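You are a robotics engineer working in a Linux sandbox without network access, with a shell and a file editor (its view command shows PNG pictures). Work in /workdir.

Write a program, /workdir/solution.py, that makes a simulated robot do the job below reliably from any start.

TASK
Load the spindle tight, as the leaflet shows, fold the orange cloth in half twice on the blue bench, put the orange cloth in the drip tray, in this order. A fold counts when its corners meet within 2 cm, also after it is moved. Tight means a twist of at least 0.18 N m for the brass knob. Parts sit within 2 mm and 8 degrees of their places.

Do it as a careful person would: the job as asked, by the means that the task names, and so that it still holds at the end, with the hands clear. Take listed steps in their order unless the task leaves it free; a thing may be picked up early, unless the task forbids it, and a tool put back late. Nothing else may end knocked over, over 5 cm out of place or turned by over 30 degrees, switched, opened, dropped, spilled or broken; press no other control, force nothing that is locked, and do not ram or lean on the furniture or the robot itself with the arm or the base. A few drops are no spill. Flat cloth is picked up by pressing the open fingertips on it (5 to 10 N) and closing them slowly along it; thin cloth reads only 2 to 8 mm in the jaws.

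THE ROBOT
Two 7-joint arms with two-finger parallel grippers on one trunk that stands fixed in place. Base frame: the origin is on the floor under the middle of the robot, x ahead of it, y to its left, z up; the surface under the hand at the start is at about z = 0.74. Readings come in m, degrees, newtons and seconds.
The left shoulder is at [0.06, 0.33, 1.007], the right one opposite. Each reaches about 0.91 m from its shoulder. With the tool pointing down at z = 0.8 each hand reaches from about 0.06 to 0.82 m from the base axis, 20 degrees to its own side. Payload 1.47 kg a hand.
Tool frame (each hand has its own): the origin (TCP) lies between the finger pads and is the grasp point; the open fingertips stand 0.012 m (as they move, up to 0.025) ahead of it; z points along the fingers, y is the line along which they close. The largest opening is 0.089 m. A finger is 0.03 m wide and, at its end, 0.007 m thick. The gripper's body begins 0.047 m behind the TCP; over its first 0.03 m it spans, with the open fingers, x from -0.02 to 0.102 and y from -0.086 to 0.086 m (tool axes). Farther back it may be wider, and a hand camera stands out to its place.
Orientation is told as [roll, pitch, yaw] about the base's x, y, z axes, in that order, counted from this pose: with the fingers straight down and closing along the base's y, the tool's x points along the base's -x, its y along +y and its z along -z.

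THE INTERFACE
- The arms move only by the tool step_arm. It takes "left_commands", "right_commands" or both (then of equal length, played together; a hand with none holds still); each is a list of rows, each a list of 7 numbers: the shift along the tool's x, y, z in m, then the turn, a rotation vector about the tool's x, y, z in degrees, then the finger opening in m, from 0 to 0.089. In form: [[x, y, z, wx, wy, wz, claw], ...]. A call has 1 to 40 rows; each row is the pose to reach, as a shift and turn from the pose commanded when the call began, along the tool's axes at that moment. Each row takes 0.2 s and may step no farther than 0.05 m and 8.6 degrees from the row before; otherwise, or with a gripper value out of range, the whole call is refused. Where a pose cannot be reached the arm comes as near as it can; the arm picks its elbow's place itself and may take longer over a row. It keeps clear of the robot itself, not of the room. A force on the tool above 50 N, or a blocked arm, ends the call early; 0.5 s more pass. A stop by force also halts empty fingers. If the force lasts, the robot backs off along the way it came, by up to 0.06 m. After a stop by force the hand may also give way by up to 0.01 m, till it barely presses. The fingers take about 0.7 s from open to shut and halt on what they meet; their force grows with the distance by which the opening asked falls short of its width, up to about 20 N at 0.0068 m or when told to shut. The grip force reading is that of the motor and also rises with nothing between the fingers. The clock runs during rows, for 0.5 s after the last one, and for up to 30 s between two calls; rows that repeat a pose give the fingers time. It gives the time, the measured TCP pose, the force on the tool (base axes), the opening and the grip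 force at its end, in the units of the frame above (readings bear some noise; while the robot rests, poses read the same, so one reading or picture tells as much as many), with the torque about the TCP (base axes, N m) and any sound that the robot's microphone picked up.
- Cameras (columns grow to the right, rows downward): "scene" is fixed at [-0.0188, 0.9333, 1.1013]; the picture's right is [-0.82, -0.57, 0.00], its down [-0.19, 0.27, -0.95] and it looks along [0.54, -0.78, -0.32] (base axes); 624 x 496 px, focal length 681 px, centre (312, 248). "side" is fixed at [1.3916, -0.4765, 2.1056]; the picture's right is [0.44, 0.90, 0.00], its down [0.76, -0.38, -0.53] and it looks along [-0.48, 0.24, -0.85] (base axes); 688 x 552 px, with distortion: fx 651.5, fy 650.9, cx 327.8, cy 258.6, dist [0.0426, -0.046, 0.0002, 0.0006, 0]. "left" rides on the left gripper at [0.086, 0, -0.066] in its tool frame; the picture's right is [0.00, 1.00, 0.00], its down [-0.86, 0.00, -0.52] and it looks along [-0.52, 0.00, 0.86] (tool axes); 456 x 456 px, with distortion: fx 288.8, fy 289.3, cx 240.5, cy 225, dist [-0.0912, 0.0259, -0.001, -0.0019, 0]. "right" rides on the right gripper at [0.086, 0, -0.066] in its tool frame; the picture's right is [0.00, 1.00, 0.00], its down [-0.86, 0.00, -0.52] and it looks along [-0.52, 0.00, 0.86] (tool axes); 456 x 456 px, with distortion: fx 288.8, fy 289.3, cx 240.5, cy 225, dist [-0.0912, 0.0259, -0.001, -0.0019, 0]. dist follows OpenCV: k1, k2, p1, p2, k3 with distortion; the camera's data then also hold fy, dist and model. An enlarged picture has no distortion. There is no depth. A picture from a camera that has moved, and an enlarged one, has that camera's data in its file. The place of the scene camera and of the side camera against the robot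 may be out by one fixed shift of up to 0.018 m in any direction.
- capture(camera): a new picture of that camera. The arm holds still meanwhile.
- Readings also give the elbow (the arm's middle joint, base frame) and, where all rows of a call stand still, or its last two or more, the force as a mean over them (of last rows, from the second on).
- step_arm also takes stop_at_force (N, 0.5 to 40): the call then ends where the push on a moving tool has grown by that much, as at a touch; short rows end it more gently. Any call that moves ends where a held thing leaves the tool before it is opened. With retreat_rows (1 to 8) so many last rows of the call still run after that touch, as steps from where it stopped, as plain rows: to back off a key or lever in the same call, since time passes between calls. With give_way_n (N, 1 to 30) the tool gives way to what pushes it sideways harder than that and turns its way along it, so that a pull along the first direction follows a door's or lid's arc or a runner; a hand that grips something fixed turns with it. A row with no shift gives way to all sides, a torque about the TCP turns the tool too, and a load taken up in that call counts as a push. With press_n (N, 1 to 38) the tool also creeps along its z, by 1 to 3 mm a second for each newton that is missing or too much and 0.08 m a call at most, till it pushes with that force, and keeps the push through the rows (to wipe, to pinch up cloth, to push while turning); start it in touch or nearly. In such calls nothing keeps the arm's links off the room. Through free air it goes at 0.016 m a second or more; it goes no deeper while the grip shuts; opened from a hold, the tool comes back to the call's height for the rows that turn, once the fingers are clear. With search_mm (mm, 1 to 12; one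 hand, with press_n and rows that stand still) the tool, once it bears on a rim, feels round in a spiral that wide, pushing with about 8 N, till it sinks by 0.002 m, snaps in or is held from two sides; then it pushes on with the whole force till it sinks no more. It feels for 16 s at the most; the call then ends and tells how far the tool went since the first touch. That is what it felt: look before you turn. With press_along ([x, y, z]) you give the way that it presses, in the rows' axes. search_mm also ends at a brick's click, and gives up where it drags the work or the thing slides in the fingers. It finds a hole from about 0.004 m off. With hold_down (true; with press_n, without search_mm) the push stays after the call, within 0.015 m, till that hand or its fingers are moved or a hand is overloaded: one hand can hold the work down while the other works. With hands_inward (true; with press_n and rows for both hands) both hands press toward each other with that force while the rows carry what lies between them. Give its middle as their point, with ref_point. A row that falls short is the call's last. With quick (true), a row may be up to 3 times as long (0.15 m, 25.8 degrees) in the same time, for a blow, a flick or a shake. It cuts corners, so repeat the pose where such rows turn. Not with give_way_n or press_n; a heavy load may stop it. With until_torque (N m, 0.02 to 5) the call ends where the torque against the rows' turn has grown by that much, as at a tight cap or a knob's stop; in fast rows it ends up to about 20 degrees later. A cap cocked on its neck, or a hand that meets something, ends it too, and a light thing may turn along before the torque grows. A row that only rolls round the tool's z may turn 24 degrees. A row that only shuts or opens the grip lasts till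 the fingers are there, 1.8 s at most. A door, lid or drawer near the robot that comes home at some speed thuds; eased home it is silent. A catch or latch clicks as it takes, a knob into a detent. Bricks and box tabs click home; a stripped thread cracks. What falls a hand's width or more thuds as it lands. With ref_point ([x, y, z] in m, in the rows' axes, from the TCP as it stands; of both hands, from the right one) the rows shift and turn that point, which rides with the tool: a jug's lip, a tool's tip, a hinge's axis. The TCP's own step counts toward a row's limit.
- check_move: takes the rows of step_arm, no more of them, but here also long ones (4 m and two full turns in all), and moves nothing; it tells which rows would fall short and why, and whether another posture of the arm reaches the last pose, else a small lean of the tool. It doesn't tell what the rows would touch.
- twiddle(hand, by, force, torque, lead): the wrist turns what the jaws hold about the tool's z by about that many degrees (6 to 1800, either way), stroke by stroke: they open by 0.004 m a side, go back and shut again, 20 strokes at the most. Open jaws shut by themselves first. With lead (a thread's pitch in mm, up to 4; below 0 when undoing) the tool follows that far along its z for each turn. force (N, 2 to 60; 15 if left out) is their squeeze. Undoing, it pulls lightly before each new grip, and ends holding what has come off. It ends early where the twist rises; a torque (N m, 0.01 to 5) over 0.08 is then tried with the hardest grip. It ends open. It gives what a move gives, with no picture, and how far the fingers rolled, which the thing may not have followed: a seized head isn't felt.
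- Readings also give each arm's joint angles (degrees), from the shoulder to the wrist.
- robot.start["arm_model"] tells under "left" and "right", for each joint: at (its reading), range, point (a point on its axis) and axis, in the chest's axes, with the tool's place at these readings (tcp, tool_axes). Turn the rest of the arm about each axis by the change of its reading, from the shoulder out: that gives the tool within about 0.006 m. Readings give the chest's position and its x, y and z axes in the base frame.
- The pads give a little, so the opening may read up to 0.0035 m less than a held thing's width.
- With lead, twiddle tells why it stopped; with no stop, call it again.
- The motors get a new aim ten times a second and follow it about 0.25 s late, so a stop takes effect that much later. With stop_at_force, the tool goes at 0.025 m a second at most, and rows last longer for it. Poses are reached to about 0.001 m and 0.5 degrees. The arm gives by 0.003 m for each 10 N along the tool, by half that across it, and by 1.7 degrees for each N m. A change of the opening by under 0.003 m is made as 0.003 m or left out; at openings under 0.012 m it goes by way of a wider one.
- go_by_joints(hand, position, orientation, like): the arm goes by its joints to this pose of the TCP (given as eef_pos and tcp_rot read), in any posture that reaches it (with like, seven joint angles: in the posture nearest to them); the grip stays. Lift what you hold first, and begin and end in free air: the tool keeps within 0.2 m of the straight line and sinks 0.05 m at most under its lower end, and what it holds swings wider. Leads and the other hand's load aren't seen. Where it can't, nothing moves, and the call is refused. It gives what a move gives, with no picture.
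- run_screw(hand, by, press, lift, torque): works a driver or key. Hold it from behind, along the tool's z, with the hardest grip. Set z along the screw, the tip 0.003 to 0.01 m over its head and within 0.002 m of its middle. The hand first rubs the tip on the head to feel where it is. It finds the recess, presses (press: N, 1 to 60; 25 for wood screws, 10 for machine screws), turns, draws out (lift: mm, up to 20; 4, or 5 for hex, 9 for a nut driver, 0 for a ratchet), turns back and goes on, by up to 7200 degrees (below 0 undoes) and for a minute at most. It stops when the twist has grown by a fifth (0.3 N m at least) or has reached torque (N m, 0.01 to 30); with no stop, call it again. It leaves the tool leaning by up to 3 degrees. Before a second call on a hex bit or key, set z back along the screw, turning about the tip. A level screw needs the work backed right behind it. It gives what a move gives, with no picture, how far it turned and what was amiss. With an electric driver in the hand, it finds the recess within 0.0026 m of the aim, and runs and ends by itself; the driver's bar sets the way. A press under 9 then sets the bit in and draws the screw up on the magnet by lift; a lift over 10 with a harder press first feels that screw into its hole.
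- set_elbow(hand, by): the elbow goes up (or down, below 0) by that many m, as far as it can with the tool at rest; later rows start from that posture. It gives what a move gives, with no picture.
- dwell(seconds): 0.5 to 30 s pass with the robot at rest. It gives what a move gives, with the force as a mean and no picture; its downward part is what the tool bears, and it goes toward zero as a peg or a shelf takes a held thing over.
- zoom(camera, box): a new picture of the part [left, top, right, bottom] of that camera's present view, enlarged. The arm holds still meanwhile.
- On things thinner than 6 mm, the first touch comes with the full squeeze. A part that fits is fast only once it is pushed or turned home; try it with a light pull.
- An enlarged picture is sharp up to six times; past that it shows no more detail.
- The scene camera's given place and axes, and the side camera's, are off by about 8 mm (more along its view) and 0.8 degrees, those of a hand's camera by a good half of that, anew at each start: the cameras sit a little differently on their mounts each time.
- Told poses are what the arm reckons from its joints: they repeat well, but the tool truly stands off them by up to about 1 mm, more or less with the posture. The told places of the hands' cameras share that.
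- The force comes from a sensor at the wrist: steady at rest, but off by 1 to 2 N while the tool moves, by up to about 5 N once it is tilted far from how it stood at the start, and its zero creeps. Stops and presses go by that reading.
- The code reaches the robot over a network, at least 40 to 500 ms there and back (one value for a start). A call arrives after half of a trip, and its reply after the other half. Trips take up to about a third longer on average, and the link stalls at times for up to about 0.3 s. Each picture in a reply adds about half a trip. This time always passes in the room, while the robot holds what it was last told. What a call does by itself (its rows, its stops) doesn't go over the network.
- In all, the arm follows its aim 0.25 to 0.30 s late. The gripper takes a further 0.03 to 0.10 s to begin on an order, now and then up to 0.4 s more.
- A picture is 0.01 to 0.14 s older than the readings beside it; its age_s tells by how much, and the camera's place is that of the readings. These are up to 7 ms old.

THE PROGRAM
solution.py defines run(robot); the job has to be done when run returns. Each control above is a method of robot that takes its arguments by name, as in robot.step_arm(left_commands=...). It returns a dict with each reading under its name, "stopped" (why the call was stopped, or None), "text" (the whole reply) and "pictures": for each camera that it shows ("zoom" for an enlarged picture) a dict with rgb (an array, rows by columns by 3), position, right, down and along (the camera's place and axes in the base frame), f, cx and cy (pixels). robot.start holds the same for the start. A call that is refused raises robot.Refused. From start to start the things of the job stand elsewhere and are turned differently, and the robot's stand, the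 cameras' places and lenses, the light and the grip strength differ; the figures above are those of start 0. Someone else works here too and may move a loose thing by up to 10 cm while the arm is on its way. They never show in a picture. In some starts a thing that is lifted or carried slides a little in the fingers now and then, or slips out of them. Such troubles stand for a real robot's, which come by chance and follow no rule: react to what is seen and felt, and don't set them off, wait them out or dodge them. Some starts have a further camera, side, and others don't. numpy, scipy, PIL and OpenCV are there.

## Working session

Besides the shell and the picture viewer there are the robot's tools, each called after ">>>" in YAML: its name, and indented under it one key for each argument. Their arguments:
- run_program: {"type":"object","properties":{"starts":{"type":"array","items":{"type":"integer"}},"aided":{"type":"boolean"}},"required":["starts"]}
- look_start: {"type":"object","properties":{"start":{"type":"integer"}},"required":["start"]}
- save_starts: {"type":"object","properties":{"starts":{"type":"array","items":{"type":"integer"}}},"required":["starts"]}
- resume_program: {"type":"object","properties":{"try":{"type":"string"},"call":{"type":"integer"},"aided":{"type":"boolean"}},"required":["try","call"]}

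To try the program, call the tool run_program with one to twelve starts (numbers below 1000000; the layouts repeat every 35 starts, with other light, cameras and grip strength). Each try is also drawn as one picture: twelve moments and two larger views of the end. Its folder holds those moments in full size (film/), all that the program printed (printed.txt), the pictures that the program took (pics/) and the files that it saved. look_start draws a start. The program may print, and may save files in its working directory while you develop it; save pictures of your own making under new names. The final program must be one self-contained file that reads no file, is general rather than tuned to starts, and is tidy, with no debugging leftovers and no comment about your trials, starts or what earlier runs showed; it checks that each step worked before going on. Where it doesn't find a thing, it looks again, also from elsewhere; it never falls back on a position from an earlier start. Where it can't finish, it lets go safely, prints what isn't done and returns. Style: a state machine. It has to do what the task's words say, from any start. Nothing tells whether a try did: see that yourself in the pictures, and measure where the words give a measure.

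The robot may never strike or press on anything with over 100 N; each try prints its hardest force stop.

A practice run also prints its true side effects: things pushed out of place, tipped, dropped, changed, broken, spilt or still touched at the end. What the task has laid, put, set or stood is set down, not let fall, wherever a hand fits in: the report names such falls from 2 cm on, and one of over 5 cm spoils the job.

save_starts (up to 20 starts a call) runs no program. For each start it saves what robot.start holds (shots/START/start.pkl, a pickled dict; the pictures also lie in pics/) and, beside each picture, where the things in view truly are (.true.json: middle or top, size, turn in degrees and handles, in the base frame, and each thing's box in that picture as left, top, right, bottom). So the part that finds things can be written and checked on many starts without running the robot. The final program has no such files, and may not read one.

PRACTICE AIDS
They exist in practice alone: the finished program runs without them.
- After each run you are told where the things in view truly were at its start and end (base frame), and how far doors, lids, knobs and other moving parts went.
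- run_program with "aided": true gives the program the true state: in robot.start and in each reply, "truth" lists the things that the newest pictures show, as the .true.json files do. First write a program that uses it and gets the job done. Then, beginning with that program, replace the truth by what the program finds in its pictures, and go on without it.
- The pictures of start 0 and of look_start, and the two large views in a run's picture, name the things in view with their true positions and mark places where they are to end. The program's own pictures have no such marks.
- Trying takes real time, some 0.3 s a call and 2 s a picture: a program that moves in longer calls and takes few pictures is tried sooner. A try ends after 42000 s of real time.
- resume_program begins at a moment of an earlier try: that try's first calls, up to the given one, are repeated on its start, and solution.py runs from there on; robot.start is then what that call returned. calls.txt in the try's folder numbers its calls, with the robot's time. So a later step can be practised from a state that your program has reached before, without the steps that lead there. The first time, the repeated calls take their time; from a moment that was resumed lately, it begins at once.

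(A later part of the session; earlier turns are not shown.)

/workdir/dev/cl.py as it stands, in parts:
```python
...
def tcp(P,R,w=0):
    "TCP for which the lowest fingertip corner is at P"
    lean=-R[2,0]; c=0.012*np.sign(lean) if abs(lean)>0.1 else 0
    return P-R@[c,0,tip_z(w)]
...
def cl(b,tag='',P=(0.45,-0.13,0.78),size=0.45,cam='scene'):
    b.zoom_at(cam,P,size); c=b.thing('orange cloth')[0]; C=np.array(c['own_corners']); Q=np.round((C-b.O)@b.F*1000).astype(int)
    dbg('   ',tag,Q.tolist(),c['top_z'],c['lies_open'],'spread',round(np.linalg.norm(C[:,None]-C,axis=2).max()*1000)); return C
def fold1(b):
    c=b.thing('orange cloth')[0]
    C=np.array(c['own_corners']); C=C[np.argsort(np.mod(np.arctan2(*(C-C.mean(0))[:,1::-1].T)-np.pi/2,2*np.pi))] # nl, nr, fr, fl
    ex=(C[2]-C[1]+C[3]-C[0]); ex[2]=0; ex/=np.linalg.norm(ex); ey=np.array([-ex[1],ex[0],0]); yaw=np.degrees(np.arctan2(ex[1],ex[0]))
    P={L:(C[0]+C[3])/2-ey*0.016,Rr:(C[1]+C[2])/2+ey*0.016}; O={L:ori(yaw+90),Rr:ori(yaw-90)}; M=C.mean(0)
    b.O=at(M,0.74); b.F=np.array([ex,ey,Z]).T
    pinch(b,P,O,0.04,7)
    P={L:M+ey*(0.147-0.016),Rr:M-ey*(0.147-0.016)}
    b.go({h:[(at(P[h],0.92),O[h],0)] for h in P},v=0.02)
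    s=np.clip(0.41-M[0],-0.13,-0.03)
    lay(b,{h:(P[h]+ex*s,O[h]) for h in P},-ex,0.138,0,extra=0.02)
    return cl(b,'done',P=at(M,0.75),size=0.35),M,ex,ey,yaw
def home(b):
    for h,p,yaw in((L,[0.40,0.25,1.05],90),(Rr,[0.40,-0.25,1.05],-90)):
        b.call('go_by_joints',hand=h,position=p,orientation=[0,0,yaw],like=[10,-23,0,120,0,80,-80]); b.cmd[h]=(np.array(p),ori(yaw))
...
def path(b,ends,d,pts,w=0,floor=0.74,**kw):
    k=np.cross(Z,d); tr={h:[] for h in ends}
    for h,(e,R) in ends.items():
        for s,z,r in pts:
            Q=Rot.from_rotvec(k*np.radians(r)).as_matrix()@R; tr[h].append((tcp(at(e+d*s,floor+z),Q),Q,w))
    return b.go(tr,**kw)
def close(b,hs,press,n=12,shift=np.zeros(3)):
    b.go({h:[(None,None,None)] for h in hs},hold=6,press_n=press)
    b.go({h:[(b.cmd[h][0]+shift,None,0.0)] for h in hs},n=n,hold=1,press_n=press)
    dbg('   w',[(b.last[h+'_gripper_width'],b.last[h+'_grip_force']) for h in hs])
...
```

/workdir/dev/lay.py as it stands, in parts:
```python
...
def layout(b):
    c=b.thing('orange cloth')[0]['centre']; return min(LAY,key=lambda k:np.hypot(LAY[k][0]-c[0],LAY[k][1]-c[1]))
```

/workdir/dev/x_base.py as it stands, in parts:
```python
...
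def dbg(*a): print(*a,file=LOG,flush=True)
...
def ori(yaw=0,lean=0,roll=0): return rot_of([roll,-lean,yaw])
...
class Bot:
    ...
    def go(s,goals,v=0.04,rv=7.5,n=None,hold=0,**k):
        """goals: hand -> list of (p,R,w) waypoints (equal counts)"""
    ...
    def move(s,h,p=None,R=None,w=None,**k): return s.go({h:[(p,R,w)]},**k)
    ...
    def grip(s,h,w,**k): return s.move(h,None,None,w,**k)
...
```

```bash
cd /workdir; cat > dev/e16.py <<'E'
STARTS=[0,1,3,4,6,8,9,17,19,25,30,31]
def fold2x(b,C2,ex,ey,yaw,V):
    W=V.get('W',0.04); E=C2.mean(0)+ey*V.get('bias',0.002); A=E-ex*V.get('a',0.138); O={L:ori(yaw,18),Rr:ori(yaw-180,18)}; drag=V.get('drag',0.04); up=V.get('up',0.003); WR=V.get('WR',0.05)
    b.O=at(E,0.74)
    b.go({L:[(tcp(at(A+ey*0.13,0.9),O[L]),O[L],W)],Rr:[(tcp(at(E-ey*0.13,0.9),O[Rr]),O[Rr],0.06)]})
    b.go({L:[(tcp(at(A,z),O[L],W),O[L],W) for z in(0.87,0.75)],Rr:[(tcp(at(E+ex*0.03,z),O[Rr],W),O[Rr],0.089) for z in (0.87,0.80)]})
    cl(b,'strip',at(E-ex*0.07,0.75),0.3)
    close(b,[L],V.get('pl',6))
    b.go({L:[(tcp(at(A-ex*s,0.742+up),O[L]),O[L],0) for s in(0,drag)],Rr:[(tcp(at(E-ex*s,0.79),O[Rr],W),O[Rr],0.089) for s in(0,drag)]},v=0.005); A=A-ex*drag
    B=E-ex*(drag+V.get('inset',0.008)); C=cl(b,'tent',at(B,0.75),0.12,cam=Rr)
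    b.move(Rr,tcp(at(B,0.77),O[Rr],0),O[Rr],WR,v=0.01)
    if V.get('pr'):
        b.move(Rr,tcp(at(B,0.747),O[Rr],WR),O[Rr],WR,v=0.01); close(b,[Rr],V['pr'])
    else:
        b.move(Rr,tcp(at(B,V.get('z',0.7445)),O[Rr],0),O[Rr],WR,v=0.01); b.grip(Rr,0,n=12,hold=3)
    dbg('   w',[(b.last[h+'_gripper_width'],b.last[h+'_grip_force']) for h in O]); cl(b,'grip',at(B,0.75),0.12,cam=Rr)
    en={L:(A,O[L]),Rr:(B,O[Rr])}; d=-ey; m=(A+B)/2; h1,s2,h2,roll=V.get('lay',(0.06,0.02,0.03,25))
    path(b,en,d,[(0,0.16,0),(-0.09,0.16,0)],v=0.02,hold=3); cl(b,'hang',at(m+ey*0.09,0.8),0.3)
    path(b,en,d,[(-0.06,0.13,0),(0.0,h1,roll),(0.03,h1,roll),(0.03+s2,h2,roll)],v=0.012)
    path(b,en,d,[(0.03+s2,h2,roll)],w=0.022,hold=1)
    path(b,en,d,[(0.06+s2,h2+0.01,roll),(0.07+s2,0.15,0)],w=0.022,v=0.015)
    return cl(b,'done2',P=at(m,0.75),size=0.25),m
def run(robot):
    b=Bot(robot); b.fixed=robot.start['pictures']; k=STARTS.index(layout(b))
    V={**[dict(a=0.138),dict(a=0.144),dict(a=0.141,W=0.05)][k%3],**[dict(),dict(pr=3,WR=0.055),dict(z=0.7432,WR=0.06),dict(z=0.750)][k//3]}; dbg(V)
    try:
        home(b); C2,M,ex,ey,yaw=fold1(b); C3,m=fold2x(b,C2,ex,ey,yaw,V)
    except SystemExit: pass
E
./mk cl lay e16
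```

```text
(no output)
```

>>> run_program:
  starts: [0,1,3,4,6,8,9,17,19,25,30,31]
  aided: true

```text
start 0: the program ran to its end; ended at 80 s after 29 calls; force stops 0; side effects: none; picture: runs/021_start0/film.png
truly, at the start (base frame, m): dipping spindle middle [0.558, 0.13, 0.795], turned -176.0 degrees; white spacer middle [0.641, 0.12, 0.747], turned -160.0 degrees; large stator middle [0.415, 0.253, 0.75], turned 59.0 degrees; white spacer middle [0.626, 0.206, 0.747], turned 55.0 degrees; medium stator middle [0.47, 0.134, 0.748], turned 82.0 degrees; white spacer middle [0.566, 0.404, 0.747], turned -103.0 degrees; small stator middle [0.426, 0.331, 0.747], turned -12.0 degrees; brass knob middle [0.355, 0.401, 0.751], turned -77.0 degrees; orange cloth middle [0.455, -0.135, 0.741], its own corners [[0.314, 0.017, 0.741], [0.299, -0.271, 0.741], [0.596, -0.287, 0.741], [0.608, -0.003, 0.741]], 100% lying open; blue bench top [0.6, -0.1, 0.74], turned -90.0 degrees; drip tray top [0.495, -0.453, 0.744], turned -82.0 degrees; leaflet middle [0.816, 0.261, 0.873], turned -89.0 degrees; drip tray middle [0.495, -0.453, 0.75], turned -82.0 degrees
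truly, at the end (base frame, m): dipping spindle middle [0.558, 0.13, 0.795], turned -176.0 degrees; white spacer middle [0.641, 0.12, 0.747], turned -160.0 degrees; large stator middle [0.415, 0.253, 0.75], turned 59.0 degrees; white spacer middle [0.626, 0.206, 0.747], turned 55.0 degrees; medium stator middle [0.47, 0.134, 0.748], turned 82.0 degrees; white spacer middle [0.566, 0.404, 0.747], turned -103.0 degrees; small stator middle [0.426, 0.331, 0.747], turned -12.0 degrees; brass knob middle [0.355, 0.401, 0.751], turned -77.0 degrees; orange cloth middle [0.432, -0.142, 0.745], its own corners [[0.503, -0.06, 0.742], [0.51, -0.094, 0.743], [0.505, -0.098, 0.741], [0.51, -0.076, 0.744]], 28% lying open; blue bench top [0.6, -0.1, 0.74], turned -90.0 degrees; drip tray top [0.495, -0.453, 0.744], turned -82.0 degrees; drip tray middle [0.495, -0.453, 0.75], turned -82.0 degrees

start 1: the program ran to its end; ended at 88 s after 29 calls; force stops 0; side effects: none; picture: runs/021_start1/film.png
truly, at the start (base frame, m): dipping spindle middle [0.522, 0.353, 0.795], turned 2.0 degrees; white spacer middle [0.336, 0.17, 0.747], turned -94.0 degrees; large stator middle [0.546, 0.117, 0.75], turned 91.0 degrees; white spacer middle [0.568, 0.232, 0.747], turned -135.0 degrees; medium stator middle [0.338, 0.302, 0.748], turned 107.0 degrees; white spacer middle [0.568, 0.186, 0.747], turned 140.0 degrees; small stator middle [0.482, 0.198, 0.747], turned -11.0 degrees; brass knob middle [0.38, 0.07, 0.751], turned -130.0 degrees; orange cloth middle [0.428, -0.146, 0.741], its own corners [[0.296, 0.014, 0.741], [0.265, -0.273, 0.741], [0.561, -0.305, 0.741], [0.588, -0.023, 0.741]], 100% lying open; blue bench top [0.55, -0.1, 0.74],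 turned -90.0 degrees; drip tray top [0.444, -0.431, 0.744], turned -88.0 degrees; drip tray middle [0.444, -0.431, 0.75], turned -88.0 degrees
truly, at the end (base frame, m): dipping spindle middle [0.522, 0.353, 0.795], turned 2.0 degrees; white spacer middle [0.336, 0.17, 0.747], turned -94.0 degrees; large stator middle [0.546, 0.117, 0.75], turned 91.0 degrees; white spacer middle [0.568, 0.232, 0.747], turned -135.0 degrees; medium stator middle [0.338, 0.302, 0.748], turned 107.0 degrees; white spacer middle [0.568, 0.186, 0.747], turned 140.0 degrees; small stator middle [0.482, 0.198, 0.747], turned -11.0 degrees; brass knob middle [0.38, 0.07, 0.751], turned -130.0 degrees; orange cloth middle [0.412, -0.152, 0.744], its own corners [[0.488, -0.08, 0.743], [0.482, -0.083, 0.741], [0.491, -0.118, 0.741], [0.494, -0.092, 0.744]], 27% lying open; blue bench top [0.55, -0.1, 0.74], turned -90.0 degrees; drip tray top [0.444, -0.431, 0.744], turned -88.0 degrees; drip tray middle [0.444, -0.431, 0.75], turned -88.0 degrees

start 3: the program ran to its end; ended at 72 s after 29 calls; force stops 0; side effects: none; picture: runs/021_start3/film.png
truly, at the start (base frame, m): dipping spindle middle [0.623, 0.326, 0.795], turned 17.0 degrees; white spacer middle [0.523, 0.258, 0.747], turned 48.0 degrees; large stator middle [0.515, 0.104, 0.75], turned -142.0 degrees; white spacer middle [0.349, 0.195, 0.747], turned 46.0 degrees; medium stator middle [0.409, 0.251, 0.748], turned 1.0 degrees; white spacer middle [0.414, 0.085, 0.747], turned 76.0 degrees; small stator middle [0.57, 0.214, 0.747], turned 6.0 degrees; brass knob middle [0.467, 0.399, 0.751], turned 154.0 degrees; orange cloth middle [0.488, -0.132, 0.741], its own corners [[0.328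, 0.0, 0.741], [0.351, -0.287, 0.741], [0.648, -0.264, 0.741], [0.622, 0.018, 0.741]], 100% lying open; blue bench top [0.6, -0.1, 0.74], turned -90.0 degrees; drip tray top [0.526, -0.445, 0.744], turned -99.0 degrees; leaflet middle [0.791, 0.192, 0.873], turned -90.0 degrees; drip tray middle [0.526, -0.445, 0.75], turned -99.0 degrees
truly, at the end (base frame, m): dipping spindle middle [0.623, 0.326, 0.795], turned 17.0 degrees; white spacer middle [0.523, 0.258, 0.747], turned 48.0 degrees; large stator middle [0.515, 0.104, 0.75], turned -142.0 degrees; white spacer middle [0.349, 0.195, 0.747], turned 46.0 degrees; medium stator middle [0.409, 0.251, 0.748], turned 1.0 degrees; white spacer middle [0.414, 0.085, 0.747], turned 76.0 degrees; small stator middle [0.57, 0.214, 0.747], turned 6.0 degrees; brass knob middle [0.467, 0.399, 0.751], turned 154.0 degrees; orange cloth middle [0.435, -0.149, 0.744], its own corners [[0.496, -0.068, 0.742], [0.493, -0.069, 0.741], [0.51, -0.09, 0.741], [0.506, -0.088, 0.746]], 26% lying open; blue bench top [0.6, -0.1, 0.74], turned -90.0 degrees; drip tray top [0.526, -0.445, 0.744], turned -99.0 degrees; drip tray middle [0.526, -0.445, 0.75], turned -99.0 degrees

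start 4: the program ran to its end; ended at 98 s after 30 calls; force stops 0; side effects: none; picture: runs/021_start4/film.png
truly, at the start (base frame, m): dipping spindle middle [0.346, 0.17, 0.795], turned 110.0 degrees; white spacer middle [0.237, 0.098, 0.747], turned -141.0 degrees; large stator middle [0.476, 0.113, 0.75], turned -16.0 degrees; white spacer middle [0.404, 0.028, 0.747], turned -97.0 degrees; medium stator middle [0.463, 0.275, 0.748], turned -55.0 degrees; white spacer middle [0.546, 0.055, 0.747], turned -29.0 degrees; small stator middle [0.283, 0.263, 0.747], turned -148.0 degrees; brass knob middle [0.47, 0.214, 0.751], turned 57.0 degrees; orange cloth middle [0.379, -0.179, 0.741], its own corners [[0.224, -0.042, 0.741], [0.237, -0.33, 0.741], [0.535, -0.317, 0.741], [0.518, -0.033, 0.741]], 100% lying open; blue bench top [0.55, -0.15, 0.74], turned -90.0 degrees; drip tray top [0.429, -0.536, 0.744], turned -71.0 degrees; leaflet middle [0.738, 0.141, 0.873], turned -87.0 degrees; drip tray middle [0.429, -0.536, 0.75], turned -71.0 degrees
truly, at the end (base frame, m): dipping spindle middle [0.346, 0.17, 0.795], turned 110.0 degrees; white spacer middle [0.237, 0.098, 0.747], turned -141.0 degrees; large stator middle [0.476, 0.113, 0.75], turned -16.0 degrees; white spacer middle [0.404, 0.028, 0.747], turned -97.0 degrees; medium stator middle [0.463, 0.275, 0.748], turned -55.0 degrees; white spacer middle [0.546, 0.055, 0.747], turned -29.0 degrees; small stator middle [0.283, 0.263, 0.747], turned -148.0 degrees; brass knob middle [0.47, 0.214, 0.751], turned 57.0 degrees; orange cloth middle [0.377, -0.181, 0.745], its own corners [[0.451, -0.114, 0.742], [0.45, -0.118, 0.741], [0.458, -0.131, 0.741], [0.447,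 -0.117, 0.745]], 26% lying open; blue bench top [0.55, -0.15, 0.74], turned -90.0 degrees; drip tray top [0.429, -0.536, 0.744], turned -71.0 degrees; drip tray middle [0.429, -0.536, 0.75], turned -71.0 degrees

start 6: the program ran to its end; ended at 72 s after 31 calls; force stops 0; side effects: none; picture: runs/021_start6/film.png
truly, at the start (base frame, m): dipping spindle middle [0.567, 0.241, 0.795], turned -108.0 degrees; white spacer middle [0.503, 0.314, 0.747], turned -100.0 degrees; large stator middle [0.381, 0.223, 0.75], turned 113.0 degrees; white spacer middle [0.552, 0.124, 0.747], turned 135.0 degrees; medium stator middle [0.253, 0.236, 0.748], turned 24.0 degrees; white spacer middle [0.386, 0.381, 0.747], turned 119.0 degrees; small stator middle [0.315, 0.12, 0.747], turned -103.0 degrees; brass knob middle [0.239, 0.103, 0.751], turned -131.0 degrees; orange cloth middle [0.42, -0.07, 0.741], its own corners [[0.285, 0.087, 0.741], [0.259, -0.2, 0.741], [0.555, -0.228, 0.741], [0.578, 0.056, 0.741]], 100% lying open; blue bench top [0.55, -0.05, 0.74], turned -90.0 degrees; drip tray top [0.507, -0.365, 0.744], turned -86.0 degrees; drip tray middle [0.507, -0.365, 0.75], turned -86.0 degrees; leaflet middle [0.754, 0.255, 0.873], turned -97.0 degrees
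truly, at the end (base frame, m): dipping spindle middle [0.567, 0.241, 0.795], turned -108.0 degrees; white spacer middle [0.503, 0.314, 0.747], turned -100.0 degrees; large stator middle [0.381, 0.223, 0.75], turned 113.0 degrees; white spacer middle [0.552, 0.124, 0.747], turned 135.0 degrees; medium stator middle [0.253, 0.236, 0.748], turned 24.0 degrees; white spacer middle [0.386, 0.381, 0.747], turned 119.0 degrees; small stator middle [0.315, 0.12, 0.747], turned -103.0 degrees; brass knob middle [0.239, 0.103, 0.751], turned -131.0 degrees; orange cloth middle [0.419, -0.082, 0.745], its own corners [[0.504, -0.026, 0.743], [0.499, -0.03, 0.742], [0.507, -0.05, 0.741], [0.505, -0.036, 0.746]], 27% lying open; blue bench top [0.55, -0.05, 0.74], turned -90.0 degrees; drip tray top [0.507, -0.365, 0.744], turned -86.0 degrees; drip tray middle [0.507, -0.365, 0.75], turned -86.0 degrees

start 8: the program ran to its end; ended at 80 s after 30 calls; force stops 0; side effects: none; picture: runs/021_start8/film.png
truly, at the start (base frame, m): dipping spindle middle [0.332, 0.375, 0.795], turned 40.0 degrees; white spacer middle [0.312, 0.056, 0.747], turned 179.0 degrees; large stator middle [0.479, 0.334, 0.75], turned 15.0 degrees; white spacer middle [0.423, 0.069, 0.747], turned -41.0 degrees; medium stator middle [0.641, 0.197, 0.748], turned -47.0 degrees; white spacer middle [0.544, 0.111, 0.747], turned -31.0 degrees; small stator middle [0.48, 0.135, 0.747], turned 135.0 degrees; brass knob middle [0.33, 0.218, 0.751], turned 125.0 degrees; orange cloth middle [0.509, -0.127, 0.741], its own corners [[0.345, 0.0, 0.741], [0.377, -0.287, 0.741], [0.673, -0.254, 0.741], [0.638, 0.028, 0.741]], 100% lying open; blue bench top [0.6, -0.1, 0.74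], turned -90.0 degrees; drip tray top [0.459, -0.42, 0.744], turned -95.0 degrees; leaflet middle [0.814, 0.193, 0.873], turned -94.0 degrees
truly, at the end (base frame, m): dipping spindle middle [0.332, 0.375, 0.795], turned 40.0 degrees; white spacer middle [0.312, 0.056, 0.747], turned 179.0 degrees; large stator middle [0.479, 0.334, 0.75], turned 15.0 degrees; white spacer middle [0.423, 0.069, 0.747], turned -41.0 degrees; medium stator middle [0.641, 0.197, 0.748], turned -47.0 degrees; white spacer middle [0.544, 0.111, 0.747], turned -31.0 degrees; small stator middle [0.48, 0.135, 0.747], turned 135.0 degrees; brass knob middle [0.33, 0.218, 0.751], turned 125.0 degrees; orange cloth middle [0.438, -0.136, 0.744], its own corners [[0.51, -0.066, 0.743], [0.508, -0.067, 0.742], [0.52, -0.088, 0.741], [0.507, -0.069, 0.745]], 27% lying open; blue bench top [0.6, -0.1, 0.74], turned -90.0 degrees; drip tray top [0.459, -0.42, 0.744], turned -95.0 degrees; drip tray middle [0.459, -0.42, 0.75], turned -95.0 degrees

start 9: the program ran to its end; ended at 73 s after 29 calls; force stops 0; side effects: none; picture: runs/021_start9/film.png
truly, at the start (base frame, m): dipping spindle middle [0.57, 0.218, 0.795], turned 51.0 degrees; white spacer middle [0.45, 0.308, 0.747], turned -107.0 degrees; large stator middle [0.606, 0.063, 0.75], turned 178.0 degrees; white spacer middle [0.272, 0.135, 0.747], turned 5.0 degrees; medium stator middle [0.525, 0.111, 0.748], turned -61.0 degrees; white spacer middle [0.394, 0.151, 0.747], turned -33.0 degrees; small stator middle [0.293, 0.409, 0.747], turned -172.0 degrees; brass knob middle [0.436, 0.223, 0.751], turned -91.0 degrees; orange cloth middle [0.445, -0.127, 0.741], its own corners [[0.322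, 0.04, 0.741], [0.275, -0.245, 0.741], [0.568, -0.294, 0.741], [0.612, -0.014, 0.741]], 100% lying open; blue bench top [0.55, -0.1, 0.74], turned -90.0 degrees; drip tray top [0.415, -0.487, 0.744], turned -55.0 degrees; leaflet middle [0.756, 0.149, 0.873], turned -93.0 degrees; drip tray middle [0.415, -0.487, 0.75], turned -55.0 degrees
truly, at the end (base frame, m): dipping spindle middle [0.57, 0.218, 0.795], turned 51.0 degrees; white spacer middle [0.45, 0.308, 0.747], turned -107.0 degrees; large stator middle [0.606, 0.063, 0.75], turned 178.0 degrees; white spacer middle [0.272, 0.135, 0.747], turned 5.0 degrees; medium stator middle [0.525, 0.111, 0.748], turned -61.0 degrees; white spacer middle [0.394, 0.151, 0.747], turned -33.0 degrees; small stator middle [0.293, 0.409, 0.747], turned -172.0 degrees; brass knob middle [0.436, 0.223, 0.751], turned -91.0 degrees; orange cloth middle [0.389, -0.083, 0.755], its own corners [[0.412, 0.021, 0.741], [0.405, -0.1, 0.741], [0.479, -0.084, 0.741], [0.443, -0.009, 0.744]], 25% lying open; blue bench top [0.55, -0.1, 0.74], turned -90.0 degrees; drip tray top [0.415, -0.487, 0.744], turned -55.0 degrees; drip tray middle [0.415, -0.487, 0.75], turned -55.0 degrees

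start 17: the program ran to its end; ended at 81 s after 29 calls; force stops 0; side effects: none; picture: runs/021_start17/film.png
truly, at the start (base frame, m): dipping spindle middle [0.519, 0.294, 0.795], turned -88.0 degrees; white spacer middle [0.462, 0.075, 0.747], turned -61.0 degrees; large stator middle [0.433, 0.187, 0.75], turned 111.0 degrees; white spacer middle [0.454, 0.119, 0.747], turned -148.0 degrees; medium stator middle [0.579, 0.168, 0.748], turned 136.0 degrees; white spacer middle [0.569, 0.079, 0.747], turned 19.0 degrees; small stator middle [0.368, 0.433, 0.747], turned -110.0 degrees; brass knob middle [0.64, 0.361, 0.751], turned 78.0 degrees; orange cloth middle [0.551, -0.1, 0.741], its own corners [[0.393, 0.034, 0.741], [0.412, -0.254, 0.741], [0.709, -0.235, 0.741], [0.688, 0.048, 0.741]], 100% lying open; blue bench top [0.65, -0.1, 0.74], turned -90.0 degrees; drip tray top [0.479, -0.386, 0.744], turned -85.0 degrees; drip tray middle [0.479, -0.386, 0.75], turned -85.0 degrees
truly, at the end (base frame, m): dipping spindle middle [0.519, 0.294, 0.795], turned -88.0 degrees; white spacer middle [0.462, 0.075, 0.747], turned -61.0 degrees; large stator middle [0.433, 0.187, 0.75], turned 111.0 degrees; white spacer middle [0.454, 0.119, 0.747], turned -148.0 degrees; medium stator middle [0.579, 0.168, 0.748], turned 136.0 degrees; white spacer middle [0.569, 0.079, 0.747], turned 19.0 degrees; small stator middle [0.368, 0.433, 0.747], turned -110.0 degrees; brass knob middle [0.64, 0.361, 0.751], turned 78.0 degrees; orange cloth middle [0.436, -0.113, 0.744], its own corners [[0.5, -0.033, 0.741], [0.508, -0.049, 0.741], [0.516, -0.065, 0.741], [0.498, -0.036, 0.743]], 27% lying open; blue bench top [0.65, -0.1, 0.74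], turned -90.0 degrees; drip tray top [0.479, -0.386, 0.744], turned -85.0 degrees; drip tray middle [0.479, -0.386, 0.75], turned -85.0 degrees

start 19: the program ran to its end; ended at 81 s after 29 calls; force stops 0; side effects: none; picture: runs/021_start19/film.png
truly, at the start (base frame, m): dipping spindle middle [0.552, 0.344, 0.795], turned -31.0 degrees; white spacer middle [0.428, 0.45, 0.747], turned -173.0 degrees; large stator middle [0.554, 0.221, 0.75], turned 4.0 degrees; white spacer middle [0.427, 0.33, 0.747], turned 79.0 degrees; medium stator middle [0.512, 0.14, 0.748], turned 178.0 degrees; white spacer middle [0.399, 0.29, 0.747], turned 179.0 degrees; small stator middle [0.394, 0.194, 0.747], turned -18.0 degrees; brass knob middle [0.39, 0.139, 0.751], turned 68.0 degrees; orange cloth middle [0.556, -0.073, 0.741], its own corners [[0.41, 0.074, 0.741], [0.405, -0.215, 0.741], [0.703, -0.22, 0.741], [0.704, 0.064, 0.741]], 100% lying open; blue bench top [0.65, -0.05, 0.74], turned -90.0 degrees; drip tray top [0.507, -0.403, 0.744], turned -87.0 degrees
truly, at the end (base frame, m): dipping spindle middle [0.552, 0.344, 0.795], turned -31.0 degrees; white spacer middle [0.428, 0.45, 0.747], turned -173.0 degrees; large stator middle [0.554, 0.221, 0.75], turned 4.0 degrees; white spacer middle [0.427, 0.33, 0.747], turned 79.0 degrees; medium stator middle [0.512, 0.14, 0.748], turned 178.0 degrees; white spacer middle [0.399, 0.29, 0.747], turned 179.0 degrees; small stator middle [0.394, 0.194, 0.747], turned -18.0 degrees; brass knob middle [0.39, 0.139, 0.751], turned 68.0 degrees; orange cloth middle [0.442, -0.077, 0.745], its own corners [[0.501, 0.01, 0.741], [0.524, -0.024, 0.742], [0.533, -0.046, 0.741],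 [0.497, 0.004, 0.743]], 29% lying open; blue bench top [0.65, -0.05, 0.74], turned -90.0 degrees; drip tray top [0.507, -0.403, 0.744], turned -87.0 degrees; drip tray middle [0.507, -0.403, 0.75], turned -87.0 degrees

start 25: the program ran to its end; ended at 85 s after 29 calls; force stops 0; side effects: none; picture: runs/021_start25/film.png
truly, at the start (base frame, m): dipping spindle middle [0.316, 0.334, 0.795], turned 141.0 degrees; white spacer middle [0.283, 0.144, 0.747], turned -84.0 degrees; large stator middle [0.577, 0.213, 0.75], turned 83.0 degrees; white spacer middle [0.454, 0.249, 0.747], turned -151.0 degrees; medium stator middle [0.541, 0.134, 0.748], turned 93.0 degrees; white spacer middle [0.341, 0.084, 0.747], turned 148.0 degrees; small stator middle [0.521, 0.395, 0.747], turned 19.0 degrees; brass knob middle [0.258, 0.248, 0.751], turned -110.0 degrees; orange cloth middle [0.416, -0.115, 0.741], its own corners [[0.303, 0.059, 0.741], [0.239, -0.222, 0.741], [0.529, -0.289, 0.741], [0.589, -0.012, 0.741]], 100% lying open; blue bench top [0.55, -0.1, 0.74], turned -90.0 degrees; drip tray top [0.498, -0.488, 0.744], turned -116.0 degrees; leaflet middle [0.753, 0.234, 0.873], turned -91.0 degrees
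truly, at the end (base frame, m): dipping spindle middle [0.316, 0.334, 0.795], turned 141.0 degrees; white spacer middle [0.283, 0.144, 0.747], turned -84.0 degrees; large stator middle [0.577, 0.213, 0.75], turned 83.0 degrees; white spacer middle [0.454, 0.249, 0.747], turned -151.0 degrees; medium stator middle [0.541, 0.134, 0.748], turned 93.0 degrees; white spacer middle [0.341, 0.084, 0.747], turned 148.0 degrees; small stator middle [0.521, 0.395, 0.747], turned 19.0 degrees; brass knob middle [0.258, 0.248, 0.751], turned -110.0 degrees; orange cloth middle [0.408, -0.116, 0.744], its own corners [[0.491, -0.059, 0.742], [0.486, -0.057, 0.741], [0.494, -0.078, 0.741], [0.489, -0.067, 0.745]], 27% lying open; blue bench top [0.55, -0.1, 0.74], turned -90.0 degrees; drip tray top [0.498, -0.488, 0.744], turned -116.0 degrees; drip tray middle [0.498, -0.488, 0.75], turned -116.0 degrees

start 30: the program ran to its end; ended at 108 s after 29 calls; force stops 0; side effects: none; picture: runs/021_start30/film.png
truly, at the start (base frame, m): dipping spindle middle [0.314, 0.337, 0.795], turned 168.0 degrees; white spacer middle [0.383, 0.067, 0.747], turned -154.0 degrees; large stator middle [0.59, 0.311, 0.75], turned -145.0 degrees; white spacer middle [0.381, 0.149, 0.747], turned 8.0 degrees; medium stator middle [0.499, 0.256, 0.748], turned -129.0 degrees; white spacer middle [0.483, 0.133, 0.747], turned 180.0 degrees; small stator middle [0.432, 0.197, 0.747], turned -20.0 degrees; brass knob middle [0.559, 0.132, 0.751], turned 100.0 degrees; orange cloth middle [0.419, -0.096, 0.741], its own corners [[0.265, 0.043, 0.741], [0.276, -0.246, 0.741], [0.573, -0.235, 0.741], [0.56, 0.049, 0.741]], 100% lying open; blue bench top [0.6, -0.1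, 0.74], turned -90.0 degrees; drip tray top [0.495, -0.416, 0.744], turned -62.0 degrees; drip tray middle [0.495, -0.416, 0.75], turned -62.0 degrees; leaflet middle [0.767, 0.119, 0.873], turned -92.0 degrees
truly, at the end (base frame, m): dipping spindle middle [0.314, 0.337, 0.795], turned 168.0 degrees; white spacer middle [0.383, 0.067, 0.747], turned -154.0 degrees; large stator middle [0.59, 0.311, 0.75], turned -145.0 degrees; white spacer middle [0.381, 0.149, 0.747], turned 8.0 degrees; medium stator middle [0.499, 0.256, 0.748], turned -129.0 degrees; white spacer middle [0.483, 0.133, 0.747], turned 180.0 degrees; small stator middle [0.432, 0.197, 0.747], turned -20.0 degrees; brass knob middle [0.559, 0.132, 0.751], turned 100.0 degrees; orange cloth middle [0.413, -0.093, 0.747], its own corners [[0.477, -0.013, 0.741], [0.474, -0.044, 0.742], [0.492, -0.042, 0.741], [0.486, -0.031, 0.748]], 26% lying open; blue bench top [0.6, -0.1, 0.74], turned -90.0 degrees; drip tray top [0.495, -0.416, 0.744], turned -62.0 degrees; drip tray middle [0.495, -0.416, 0.75], turned -62.0 degrees; leaflet middle [0.767, 0.119, 0.873], turned -92.0 degrees

start 31: the program ran to its end; ended at 113 s after 29 calls; force stops 0; side effects: none; picture: runs/021_start31/film.png
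truly, at the start (base frame, m): dipping spindle middle [0.373, 0.436, 0.795], turned 19.0 degrees; white spacer middle [0.583, 0.433, 0.747], turned 55.0 degrees; large stator middle [0.527, 0.159, 0.75], turned -33.0 degrees; white spacer middle [0.526, 0.266, 0.747], turned 124.0 degrees; medium stator middle [0.519, 0.378, 0.748], turned -105.0 degrees; white spacer middle [0.676, 0.103, 0.747], turned -177.0 degrees; small stator middle [0.466, 0.265, 0.747], turned 48.0 degrees; brass knob middle [0.579, 0.311, 0.751], turned 109.0 degrees; orange cloth middle [0.56, -0.088, 0.741], its own corners [[0.388, 0.027, 0.741], [0.44, -0.256, 0.741], [0.733, -0.203, 0.741], [0.679, 0.075, 0.741]], 100% lying open; blue bench top [0.65, -0.05, 0.74], turned -90.0 degrees; drip tray top [0.509, -0.398, 0.744], turned -64.0 degrees; drip tray middle [0.509, -0.398, 0.75], turned -64.0 degrees
truly, at the end (base frame, m): dipping spindle middle [0.373, 0.436, 0.795], turned 19.0 degrees; white spacer middle [0.583, 0.433, 0.747], turned 55.0 degrees; large stator middle [0.527, 0.159, 0.75], turned -33.0 degrees; white spacer middle [0.526, 0.266, 0.747], turned 124.0 degrees; medium stator middle [0.519, 0.378, 0.748], turned -105.0 degrees; white spacer middle [0.676, 0.103, 0.747], turned -177.0 degrees; small stator middle [0.466, 0.265, 0.747], turned 48.0 degrees; brass knob middle [0.579, 0.311, 0.751], turned 109.0 degrees; orange cloth middle [0.433, -0.105, 0.755], its own corners [[0.406, -0.009, 0.741], [0.445, -0.116, 0.741], [0.516, -0.089, 0.741], [0.492, -0.027, 0.741]], 26% lying open; blue bench top [0.65, -0.05, 0.74], turned -90.0 degrees; drip tray top [0.509, -0.398, 0.744], turned -64.0 degrees; drip tray middle [0.509, -0.398, 0.75], turned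 -64.0 degrees
```

```bash
cd /workdir; for i in 0 1 3 4 6 8 9 17 19 25 30 31; do echo "# $i"; grep -v -e pinch -e 'done ' runs/021_start$i/dbg.txt | awk 'NR!=3' | sed 's/, /,/g' | cut -c1-110; done; python3 - <<'E'
import glob,cv2,numpy as np,os
ims=[]
for i in [0,1,3,4,6,8,9,17,19,25,30,31]:
    fs=sorted(f for f in glob.glob(f'/workdir/runs/021_start{i}/pics/*.png') if not os.path.basename(f).startswith('000'))
    im=np.hstack([cv2.resize(cv2.imread(f)[::-1,::-1],(260,260),interpolation=cv2.INTER_AREA) for f in fs[2:4]]); cv2.putText(im,str(i),(3,14),0,0.5,(0,255,255),1); ims.append(im)
cv2.imwrite('/workdir/v.png',np.vstack([np.hstack(ims[i:i+3]) for i in range(0,12,3)]))
E
```

```text
# 0
{'a': 0.138}
    strip [[-2,149,1],[2,-149,1],[3,-149,3],[-2,142,3]] 0.745 0.51 spread 298
    tent [[-39,138,1],[-42,-138,1],[-41,-138,2],[-38,132,3]] 0.766 0.48 spread 276
   w [(0.0041,13.5),(0.0127,20.4)]
    grip [[-26,121,1],[-26,-118,1],[-23,-114,2],[-26,114,3]] 0.77 0.44 spread 239
    hang [[-39,87,19],[-25,70,42],[-25,68,44],[-29,96,43]] 0.922 0.07 spread 34
    done2 [[-36,77,2],[-27,43,3],[-32,39,1],[-28,61,4]] 0.769 0.28 spread 38
# 1
{'a': 0.144}
    strip [[-1,149,1],[1,-149,1],[2,-150,3],[-1,142,3]] 0.746 0.52 spread 299
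    tent [[-38,137,1],[-52,-141,1],[-51,-141,2],[-39,129,3]] 0.765 0.48 spread 278
   w [(0.004,17.5),(0.0036,28.0)]
    grip [[-27,123,1],[-45,-133,1],[-35,-119,2],[-26,110,3]] 0.767 0.45 spread 256
    hang [[-40,98,19],[-43,89,18],[-32,79,38],[-29,103,44]] 0.92 0.07 spread 33
    done2 [[-39,72,3],[-45,68,1],[-32,35,1],[-32,61,4]] 0.766 0.27 spread 38
# 3
{'a': 0.141,'W': 0.05}
    strip [[0,149,1],[-2,-149,1],[0,-149,3],[1,141,3]] 0.749 0.52 spread 298
    tent [[-39,137,1],[-61,-148,1],[-60,-147,2],[-39,130,3]] 0.761 0.48 spread 286
   w [(0.004,7.9),(0.0052,19.0)]
    grip [[-29,125,1],[-45,-131,1],[-32,-113,1],[-28,111,3]] 0.765 0.45 spread 256
    hang [[-39,92,19],[-40,87,19],[-25,86,38],[-29,94,44]] 0.917 0.07 spread 28
    done2 [[-38,62,2],[-41,61,1],[-26,39,1],[-30,41,6]] 0.766 0.26 spread 27
# 4
{'a': 0.138,'pr': 3,'WR': 0.055}
    strip [[-5,149,1],[4,-150,1],[6,-149,2],[-4,142,3]] 0.747 0.51 spread 299
    tent [[-45,140,1],[-37,-134,1],[-36,-132,2],[-45,134,3]] 0.767 0.47 spread 275
   w [(0.0068,11.7)]
   w [(0.0032,24.3),(0.0068,11.7)]
    grip [[-28,119,1],[-22,-111,1],[-20,-108,2],[-30,112,3]] 0.774 0.43 spread 229
    hang [[-23,97,41],[-20,86,41],[-13,84,52],[-25,105,48]] 0.928 0.05 spread 25
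    done2 [[-21,55,2],[-22,51,1],[-14,38,1],[-25,52,5]] 0.765 0.26 spread 18
# 6
{'a': 0.144,'pr': 3,'WR': 0.055}
   ! 6 stopped in row 11 (left hand): the held thing left the tool; the commanded pose is now the measured one
   w [(0.0036,24.3)]
    tent [[-42,136,1],[-41,-133,1],[-39,-131,2],[-42,129,3]] 0.77 0.47 spread 269
   w [(0.0044,23.9)]
   w [(0.0032,23.8),(0.0044,23.9)]
    grip [[-21,109,1],[-23,-110,1],[-16,-96,2],[-18,95,2]] 0.776 0.42 spread 218
    hang [[-24,84,41],[-25,75,43],[-14,73,59],[-22,114,62]] 0.929 0.07 spread 43
    done2 [[-20,52,3],[-25,47,2],[-15,28,1],[-18,42,6]] 0.765 0.27 spread 24
# 8
{'a': 0.141,'W': 0.05,'pr': 3,'WR': 0.055}
    strip [[-1,149,1],[0,-150,1],[3,-149,2],[-1,142,3]] 0.748 0.52 spread 299
    tent [[-49,143,1],[-42,-139,1],[-40,-138,2],[-49,137,3]] 0.762 0.48 spread 282
   w [(0.004,27.8)]
   w [(0.004,9.0),(0.004,27.8)]
    grip [[-28,118,1],[-23,-114,1],[-15,-95,1],[-29,112,3]] 0.773 0.43 spread 232
    hang [[-20,92,40],[-19,86,40],[-11,85,56],[-22,94,49]] 0.928 0.06 spread 20
    done2 [[-18,56,3],[-20,55,2],[-10,33,1],[-21,53,5]] 0.766 0.27 spread 24
# 9
{'a': 0.138,'z': 0.7432,'WR': 0.06}
    strip [[-6,149,1],[3,-150,1],[7,-148,2],[-5,142,3]] 0.748 0.52 spread 299
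    tent [[-76,155,1],[-52,-140,1],[-50,-136,2],[-77,148,3]] 0.76 0.48 spread 295
   w [(0.0024,14.9),(0.0,22.7)]
    grip [[-89,160,1],[-33,-109,1],[-32,-106,2],[-89,153,3]] 0.764 0.46 spread 275
    hang [[-196,145,1],[-139,28,1],[-70,81,1],[-153,159,1]] 0.906 0.17 spread 141
    done2 [[-149,136,1],[-135,15,1],[-64,44,1],[-113,112,4]] 0.787 0.25 spread 125
# 17
{'a': 0.144,'z': 0.7432,'WR': 0.06}
    strip [[-1,149,1],[0,-150,1],[1,-149,3],[-1,142,3]] 0.747 0.52 spread 299
    tent [[-41,138,1],[-42,-136,1],[-41,-135,2],[-40,132,3]] 0.767 0.48 spread 274
   w [(0.0031,26.3),(0.0123,27.1)]
    grip [[-21,114,1],[-19,-109,1],[-18,-106,2],[-22,107,3]] 0.767 0.43 spread 222
    hang [[-36,88,26],[-28,83,38],[-22,82,47],[-33,92,37]] 0.918 0.06 spread 26
    done2 [[-36,66,1],[-29,49,1],[-22,33,1],[-38,63,3]] 0.761 0.27 spread 36
# 19
{'a': 0.141,'W': 0.05,'z': 0.7432,'WR': 0.06}
    strip [[0,149,1],[-1,-150,1],[1,-150,2],[0,143,3]] 0.746 0.51 spread 298
    tent [[-64,152,1],[-33,-130,1],[-32,-129,2],[-65,146,3]] 0.764 0.48 spread 284
   w [(0.0032,27.9),(0.0124,27.1)]
    grip [[-42,131,1],[-14,-101,1],[-12,-98,2],[-44,124,3]] 0.769 0.43 spread 234
    hang [[-47,113,23],[-21,86,40],[-15,81,57],[-59,126,39]] 0.922 0.08 spread 65
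    done2 [[-49,81,1],[-25,48,2],[-15,26,1],[-52,75,3]] 0.763 0.29 spread 64
# 25
{'a': 0.138,'z': 0.75}
    strip [[-4,149,1],[2,-149,1],[5,-149,2],[-4,142,3]] 0.747 0.52 spread 299
    tent [[-52,145,1],[-39,-137,1],[-37,-135,2],[-51,139,3]] 0.762 0.48 spread 282
   w [(0.0036,16.0),(0.0048,24.1)]
    grip [[-41,133,1],[-34,-130,1],[-26,-118,2],[-40,127,3]] 0.765 0.46 spread 264
    hang [[-37,96,19],[-41,91,16],[-28,90,33],[-36,99,30]] 0.914 0.06 spread 21
    done2 [[-37,67,2],[-42,68,1],[-30,49,1],[-37,59,5]] 0.761 0.27 spread 22
# 30
{'a': 0.144,'z': 0.75}
    strip [[-2,148,1],[-1,-149,1],[2,-148,2],[1,141,3]] 0.75 0.52 spread 297
    tent [[-39,135,1],[-51,-142,1],[-48,-140,2],[-39,128,3]] 0.767 0.47 spread 277
   w [(0.0035,25.7),(0.0035,27.4)]
    grip [[-36,132,1],[-44,-134,1],[-34,-119,2],[-29,112,3]] 0.769 0.46 spread 266
    hang [[-41,92,18],[-42,84,17],[-31,79,36],[-32,99,41]] 0.919 0.06 spread 30
    done2 [[-39,78,1],[-43,47,2],[-25,49,1],[-31,60,8]] 0.765 0.26 spread 33
# 31
{'a': 0.141,'W': 0.05,'z': 0.75}
    strip [[-2,149,1],[0,-150,1],[3,-149,2],[-1,142,3]] 0.747 0.52 spread 299
    tent [[-60,148,1],[-33,-132,1],[-32,-130,2],[-60,141,3]] 0.768 0.47 spread 282
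   w [(0.0044,4.6),(0.0108,25.3)]
    grip [[-59,147,1],[-25,-119,1],[-24,-118,2],[-56,136,3]] 0.766 0.46 spread 269
    hang [[-126,99,1],[-110,33,1],[-30,88,39],[-49,106,30]] 0.915 0.12 spread 105
    done2 [[-133,103,1],[-113,-9,1],[-38,6,1],[-51,71,1]] 0.782 0.26 spread 136
```

View /workdir/v.png

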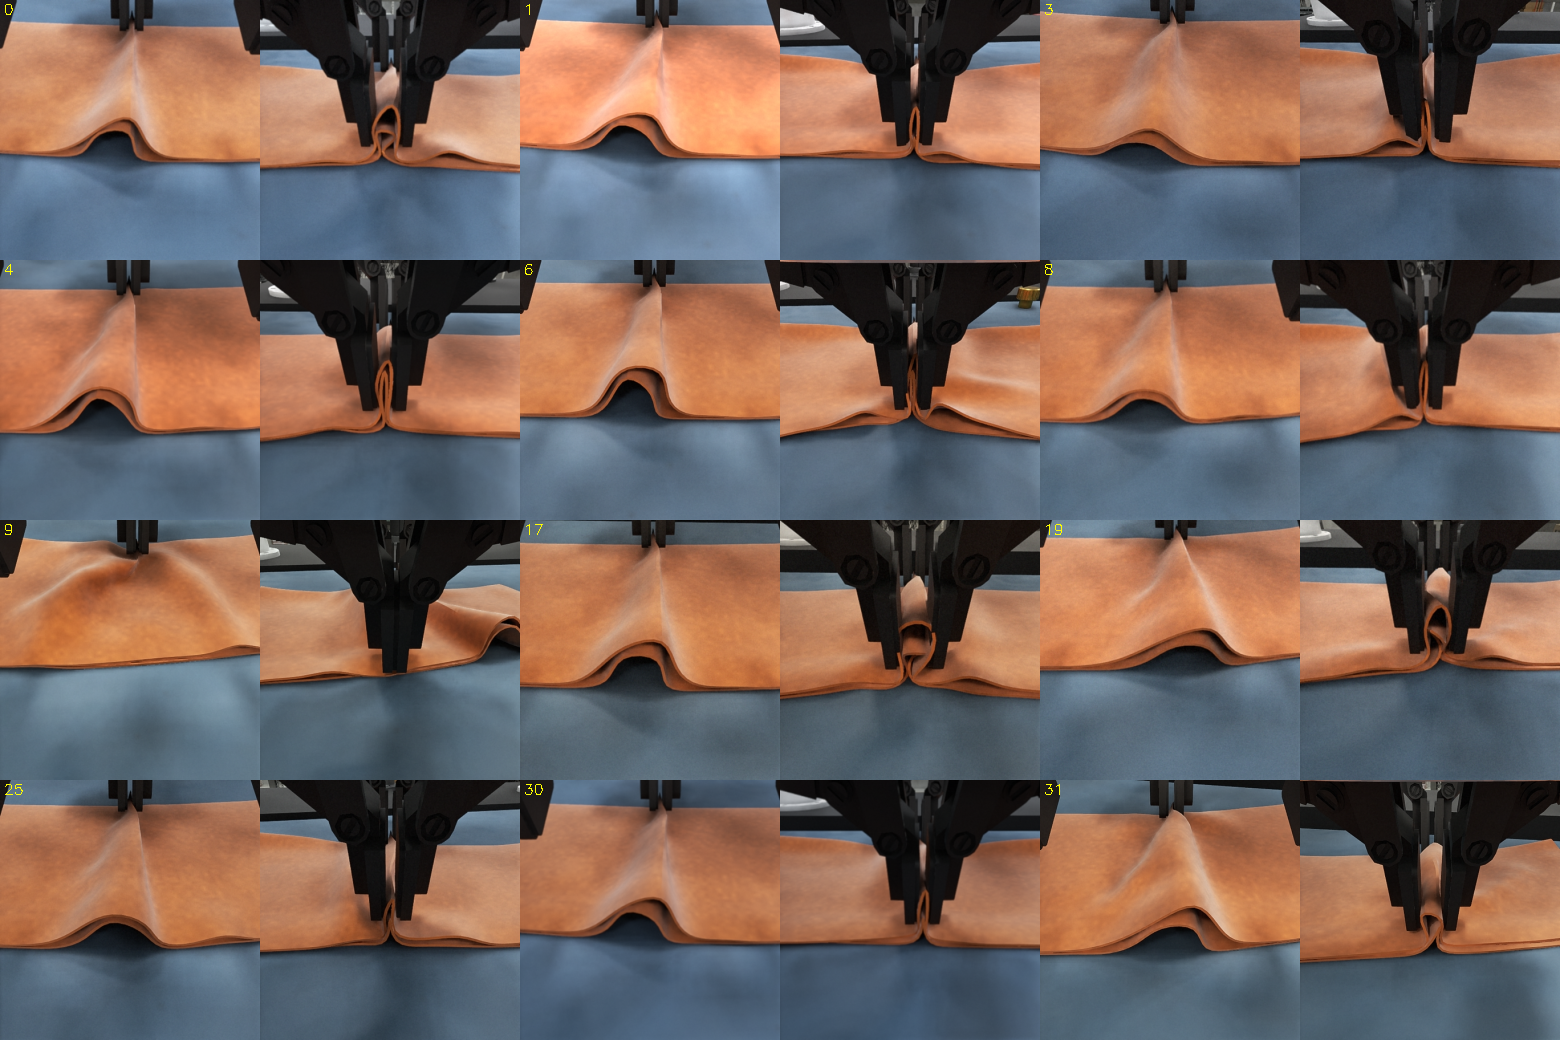

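```bash
cd /workdir; python3 - <<'E'
s=open('dev/cl.py').read()
s=s.replace("def fold1(b):","def fold1(b,off=0.):").replace("M=C.mean(0)\n    b.O","M=C.mean(0)+ex*off; P={h:P[h]+ex*off for h in P}\n    b.O")
open('dev/cl.py','w').write(s)
E
cat > dev/e17.py <<'E'
STARTS=[0,1,3,4,6,8,9,17]
def fold2x(b,C2,ex,ey,yaw,V):
    W=V.get('W',0.04); E=C2[:2].mean(0)+ey*V.get('bias',0.0); A=C2.mean(0)-ex*0.141; A=A+ey*((E-A)@ey); O={L:ori(yaw,18),Rr:ori(yaw-180,V['lean'])}
    b.O=at(E,0.74); B=E-ex*V['ins']
    b.go({L:[(tcp(at(A+ey*0.13,0.9),O[L]),O[L],W)],Rr:[(tcp(at(E-ey*0.13,0.9),O[Rr]),O[Rr],W)]})
    b.go({L:[(tcp(at(A,z),O[L],W),O[L],W) for z in(0.87,0.752)],Rr:[(tcp(at(B,z),O[Rr],W),O[Rr],W) for z in (0.87,0.752)]})
    b.go({h:[(None,None,None)] for h in O},hold=6,press_n=V['p'])
    cl(b,'strip',at(B,0.745),0.09,cam=Rr)
    close(b,[L,Rr],V['p']); cl(b,'grip',at(B,0.75),0.09,cam=Rr)
    en={L:(A,O[L]),Rr:(B,O[Rr])}; d=-ey; m=(A+B)/2; h1,s2,h2,roll=V.get('lay',(0.06,0.02,0.03,25))
    path(b,en,d,[(0,0.16,0),(-0.09,0.16,0)],v=0.02,hold=3); cl(b,'hang',at(m+ey*0.09,0.8),0.3)
    path(b,en,d,[(-0.06,0.13,0),(0.0,h1,roll),(0.03,h1,roll),(0.03+s2,h2,roll)],v=0.012)
    path(b,en,d,[(0.03+s2,h2,roll)],w=0.022,hold=1)
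    path(b,en,d,[(0.06+s2,h2+0.01,roll),(0.07+s2,0.15,0)],w=0.022,v=0.015)
    return cl(b,'done2',P=at(m,0.75),size=0.25),m
def run(robot):
    b=Bot(robot); b.fixed=robot.start['pictures']; k=STARTS.index(layout(b))
    V={**[dict(lean=18,p=6),dict(lean=27,p=6),dict(lean=27,p=4),dict(lean=27,p=6,W=0.05)][k%4],**[dict(off=0.005,ins=0.001),dict(off=0.007,ins=0.004)][k//4]}; dbg(V)
    try:
        home(b); C2,M,ex,ey,yaw=fold1(b,V['off']); C3,m=fold2x(b,C2,ex,ey,yaw,V)
    except SystemExit: pass
E
./mk cl lay e17
cat > rep <<'E'
#!/bin/bash
# rep RUN picks size cols: compact logs and a montage of the chosen pictures
cd /workdir
for d in $(ls -d runs/$1_start* | sort -t t -k3 -n); do echo "# ${d##*start} $(head -1 $d/dbg.txt | tr -d "' ")"; tail -n +2 $d/dbg.txt | grep -v -e '^pinch' -e '  done ' | sed 's/, /,/g; s/^ *//; s/\] 0\.[0-9]* [01]\.[0-9]* spread/]/' | cut -c1-${W:-110}; done
python3 - "$@" <<'P'
import glob,cv2,numpy as np,os,sys
run,picks,S,cols=sys.argv[1],sys.argv[2],int(sys.argv[3]),int(sys.argv[4]); ims=[]
for d in sorted(glob.glob(f'runs/{run}_start*'),key=lambda d:int(d.split('start')[1])):
    fs=sorted(f for f in glob.glob(d+'/pics/*.png') if not os.path.basename(f).startswith('000')); row=[]
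    for k in map(int,picks.split(',')):
        o=np.zeros((S,S,3),np.uint8)
        if -len(fs)<=k<len(fs):
            i=cv2.imread(fs[k]); i=i[::-1,::-1] if i.shape[0]==i.shape[1] else i; f=S/max(i.shape[:2]); i=cv2.resize(i,None,fx=f,fy=f,interpolation=cv2.INTER_AREA)[:S,:S]; o[:i.shape[0],:i.shape[1]]=i
        row.append(o)
    im=np.hstack(row); cv2.putText(im,d.split('start')[1],(3,14),0,0.5,(0,255,255),1); ims.append(im)
while len(ims)%cols: ims.append(ims[0]*0)
cv2.imwrite('v.png',np.vstack([np.hstack(ims[i:i+cols]) for i in range(0,len(ims),cols)]))
P
E
chmod +x rep
```

```text
(no output)
```

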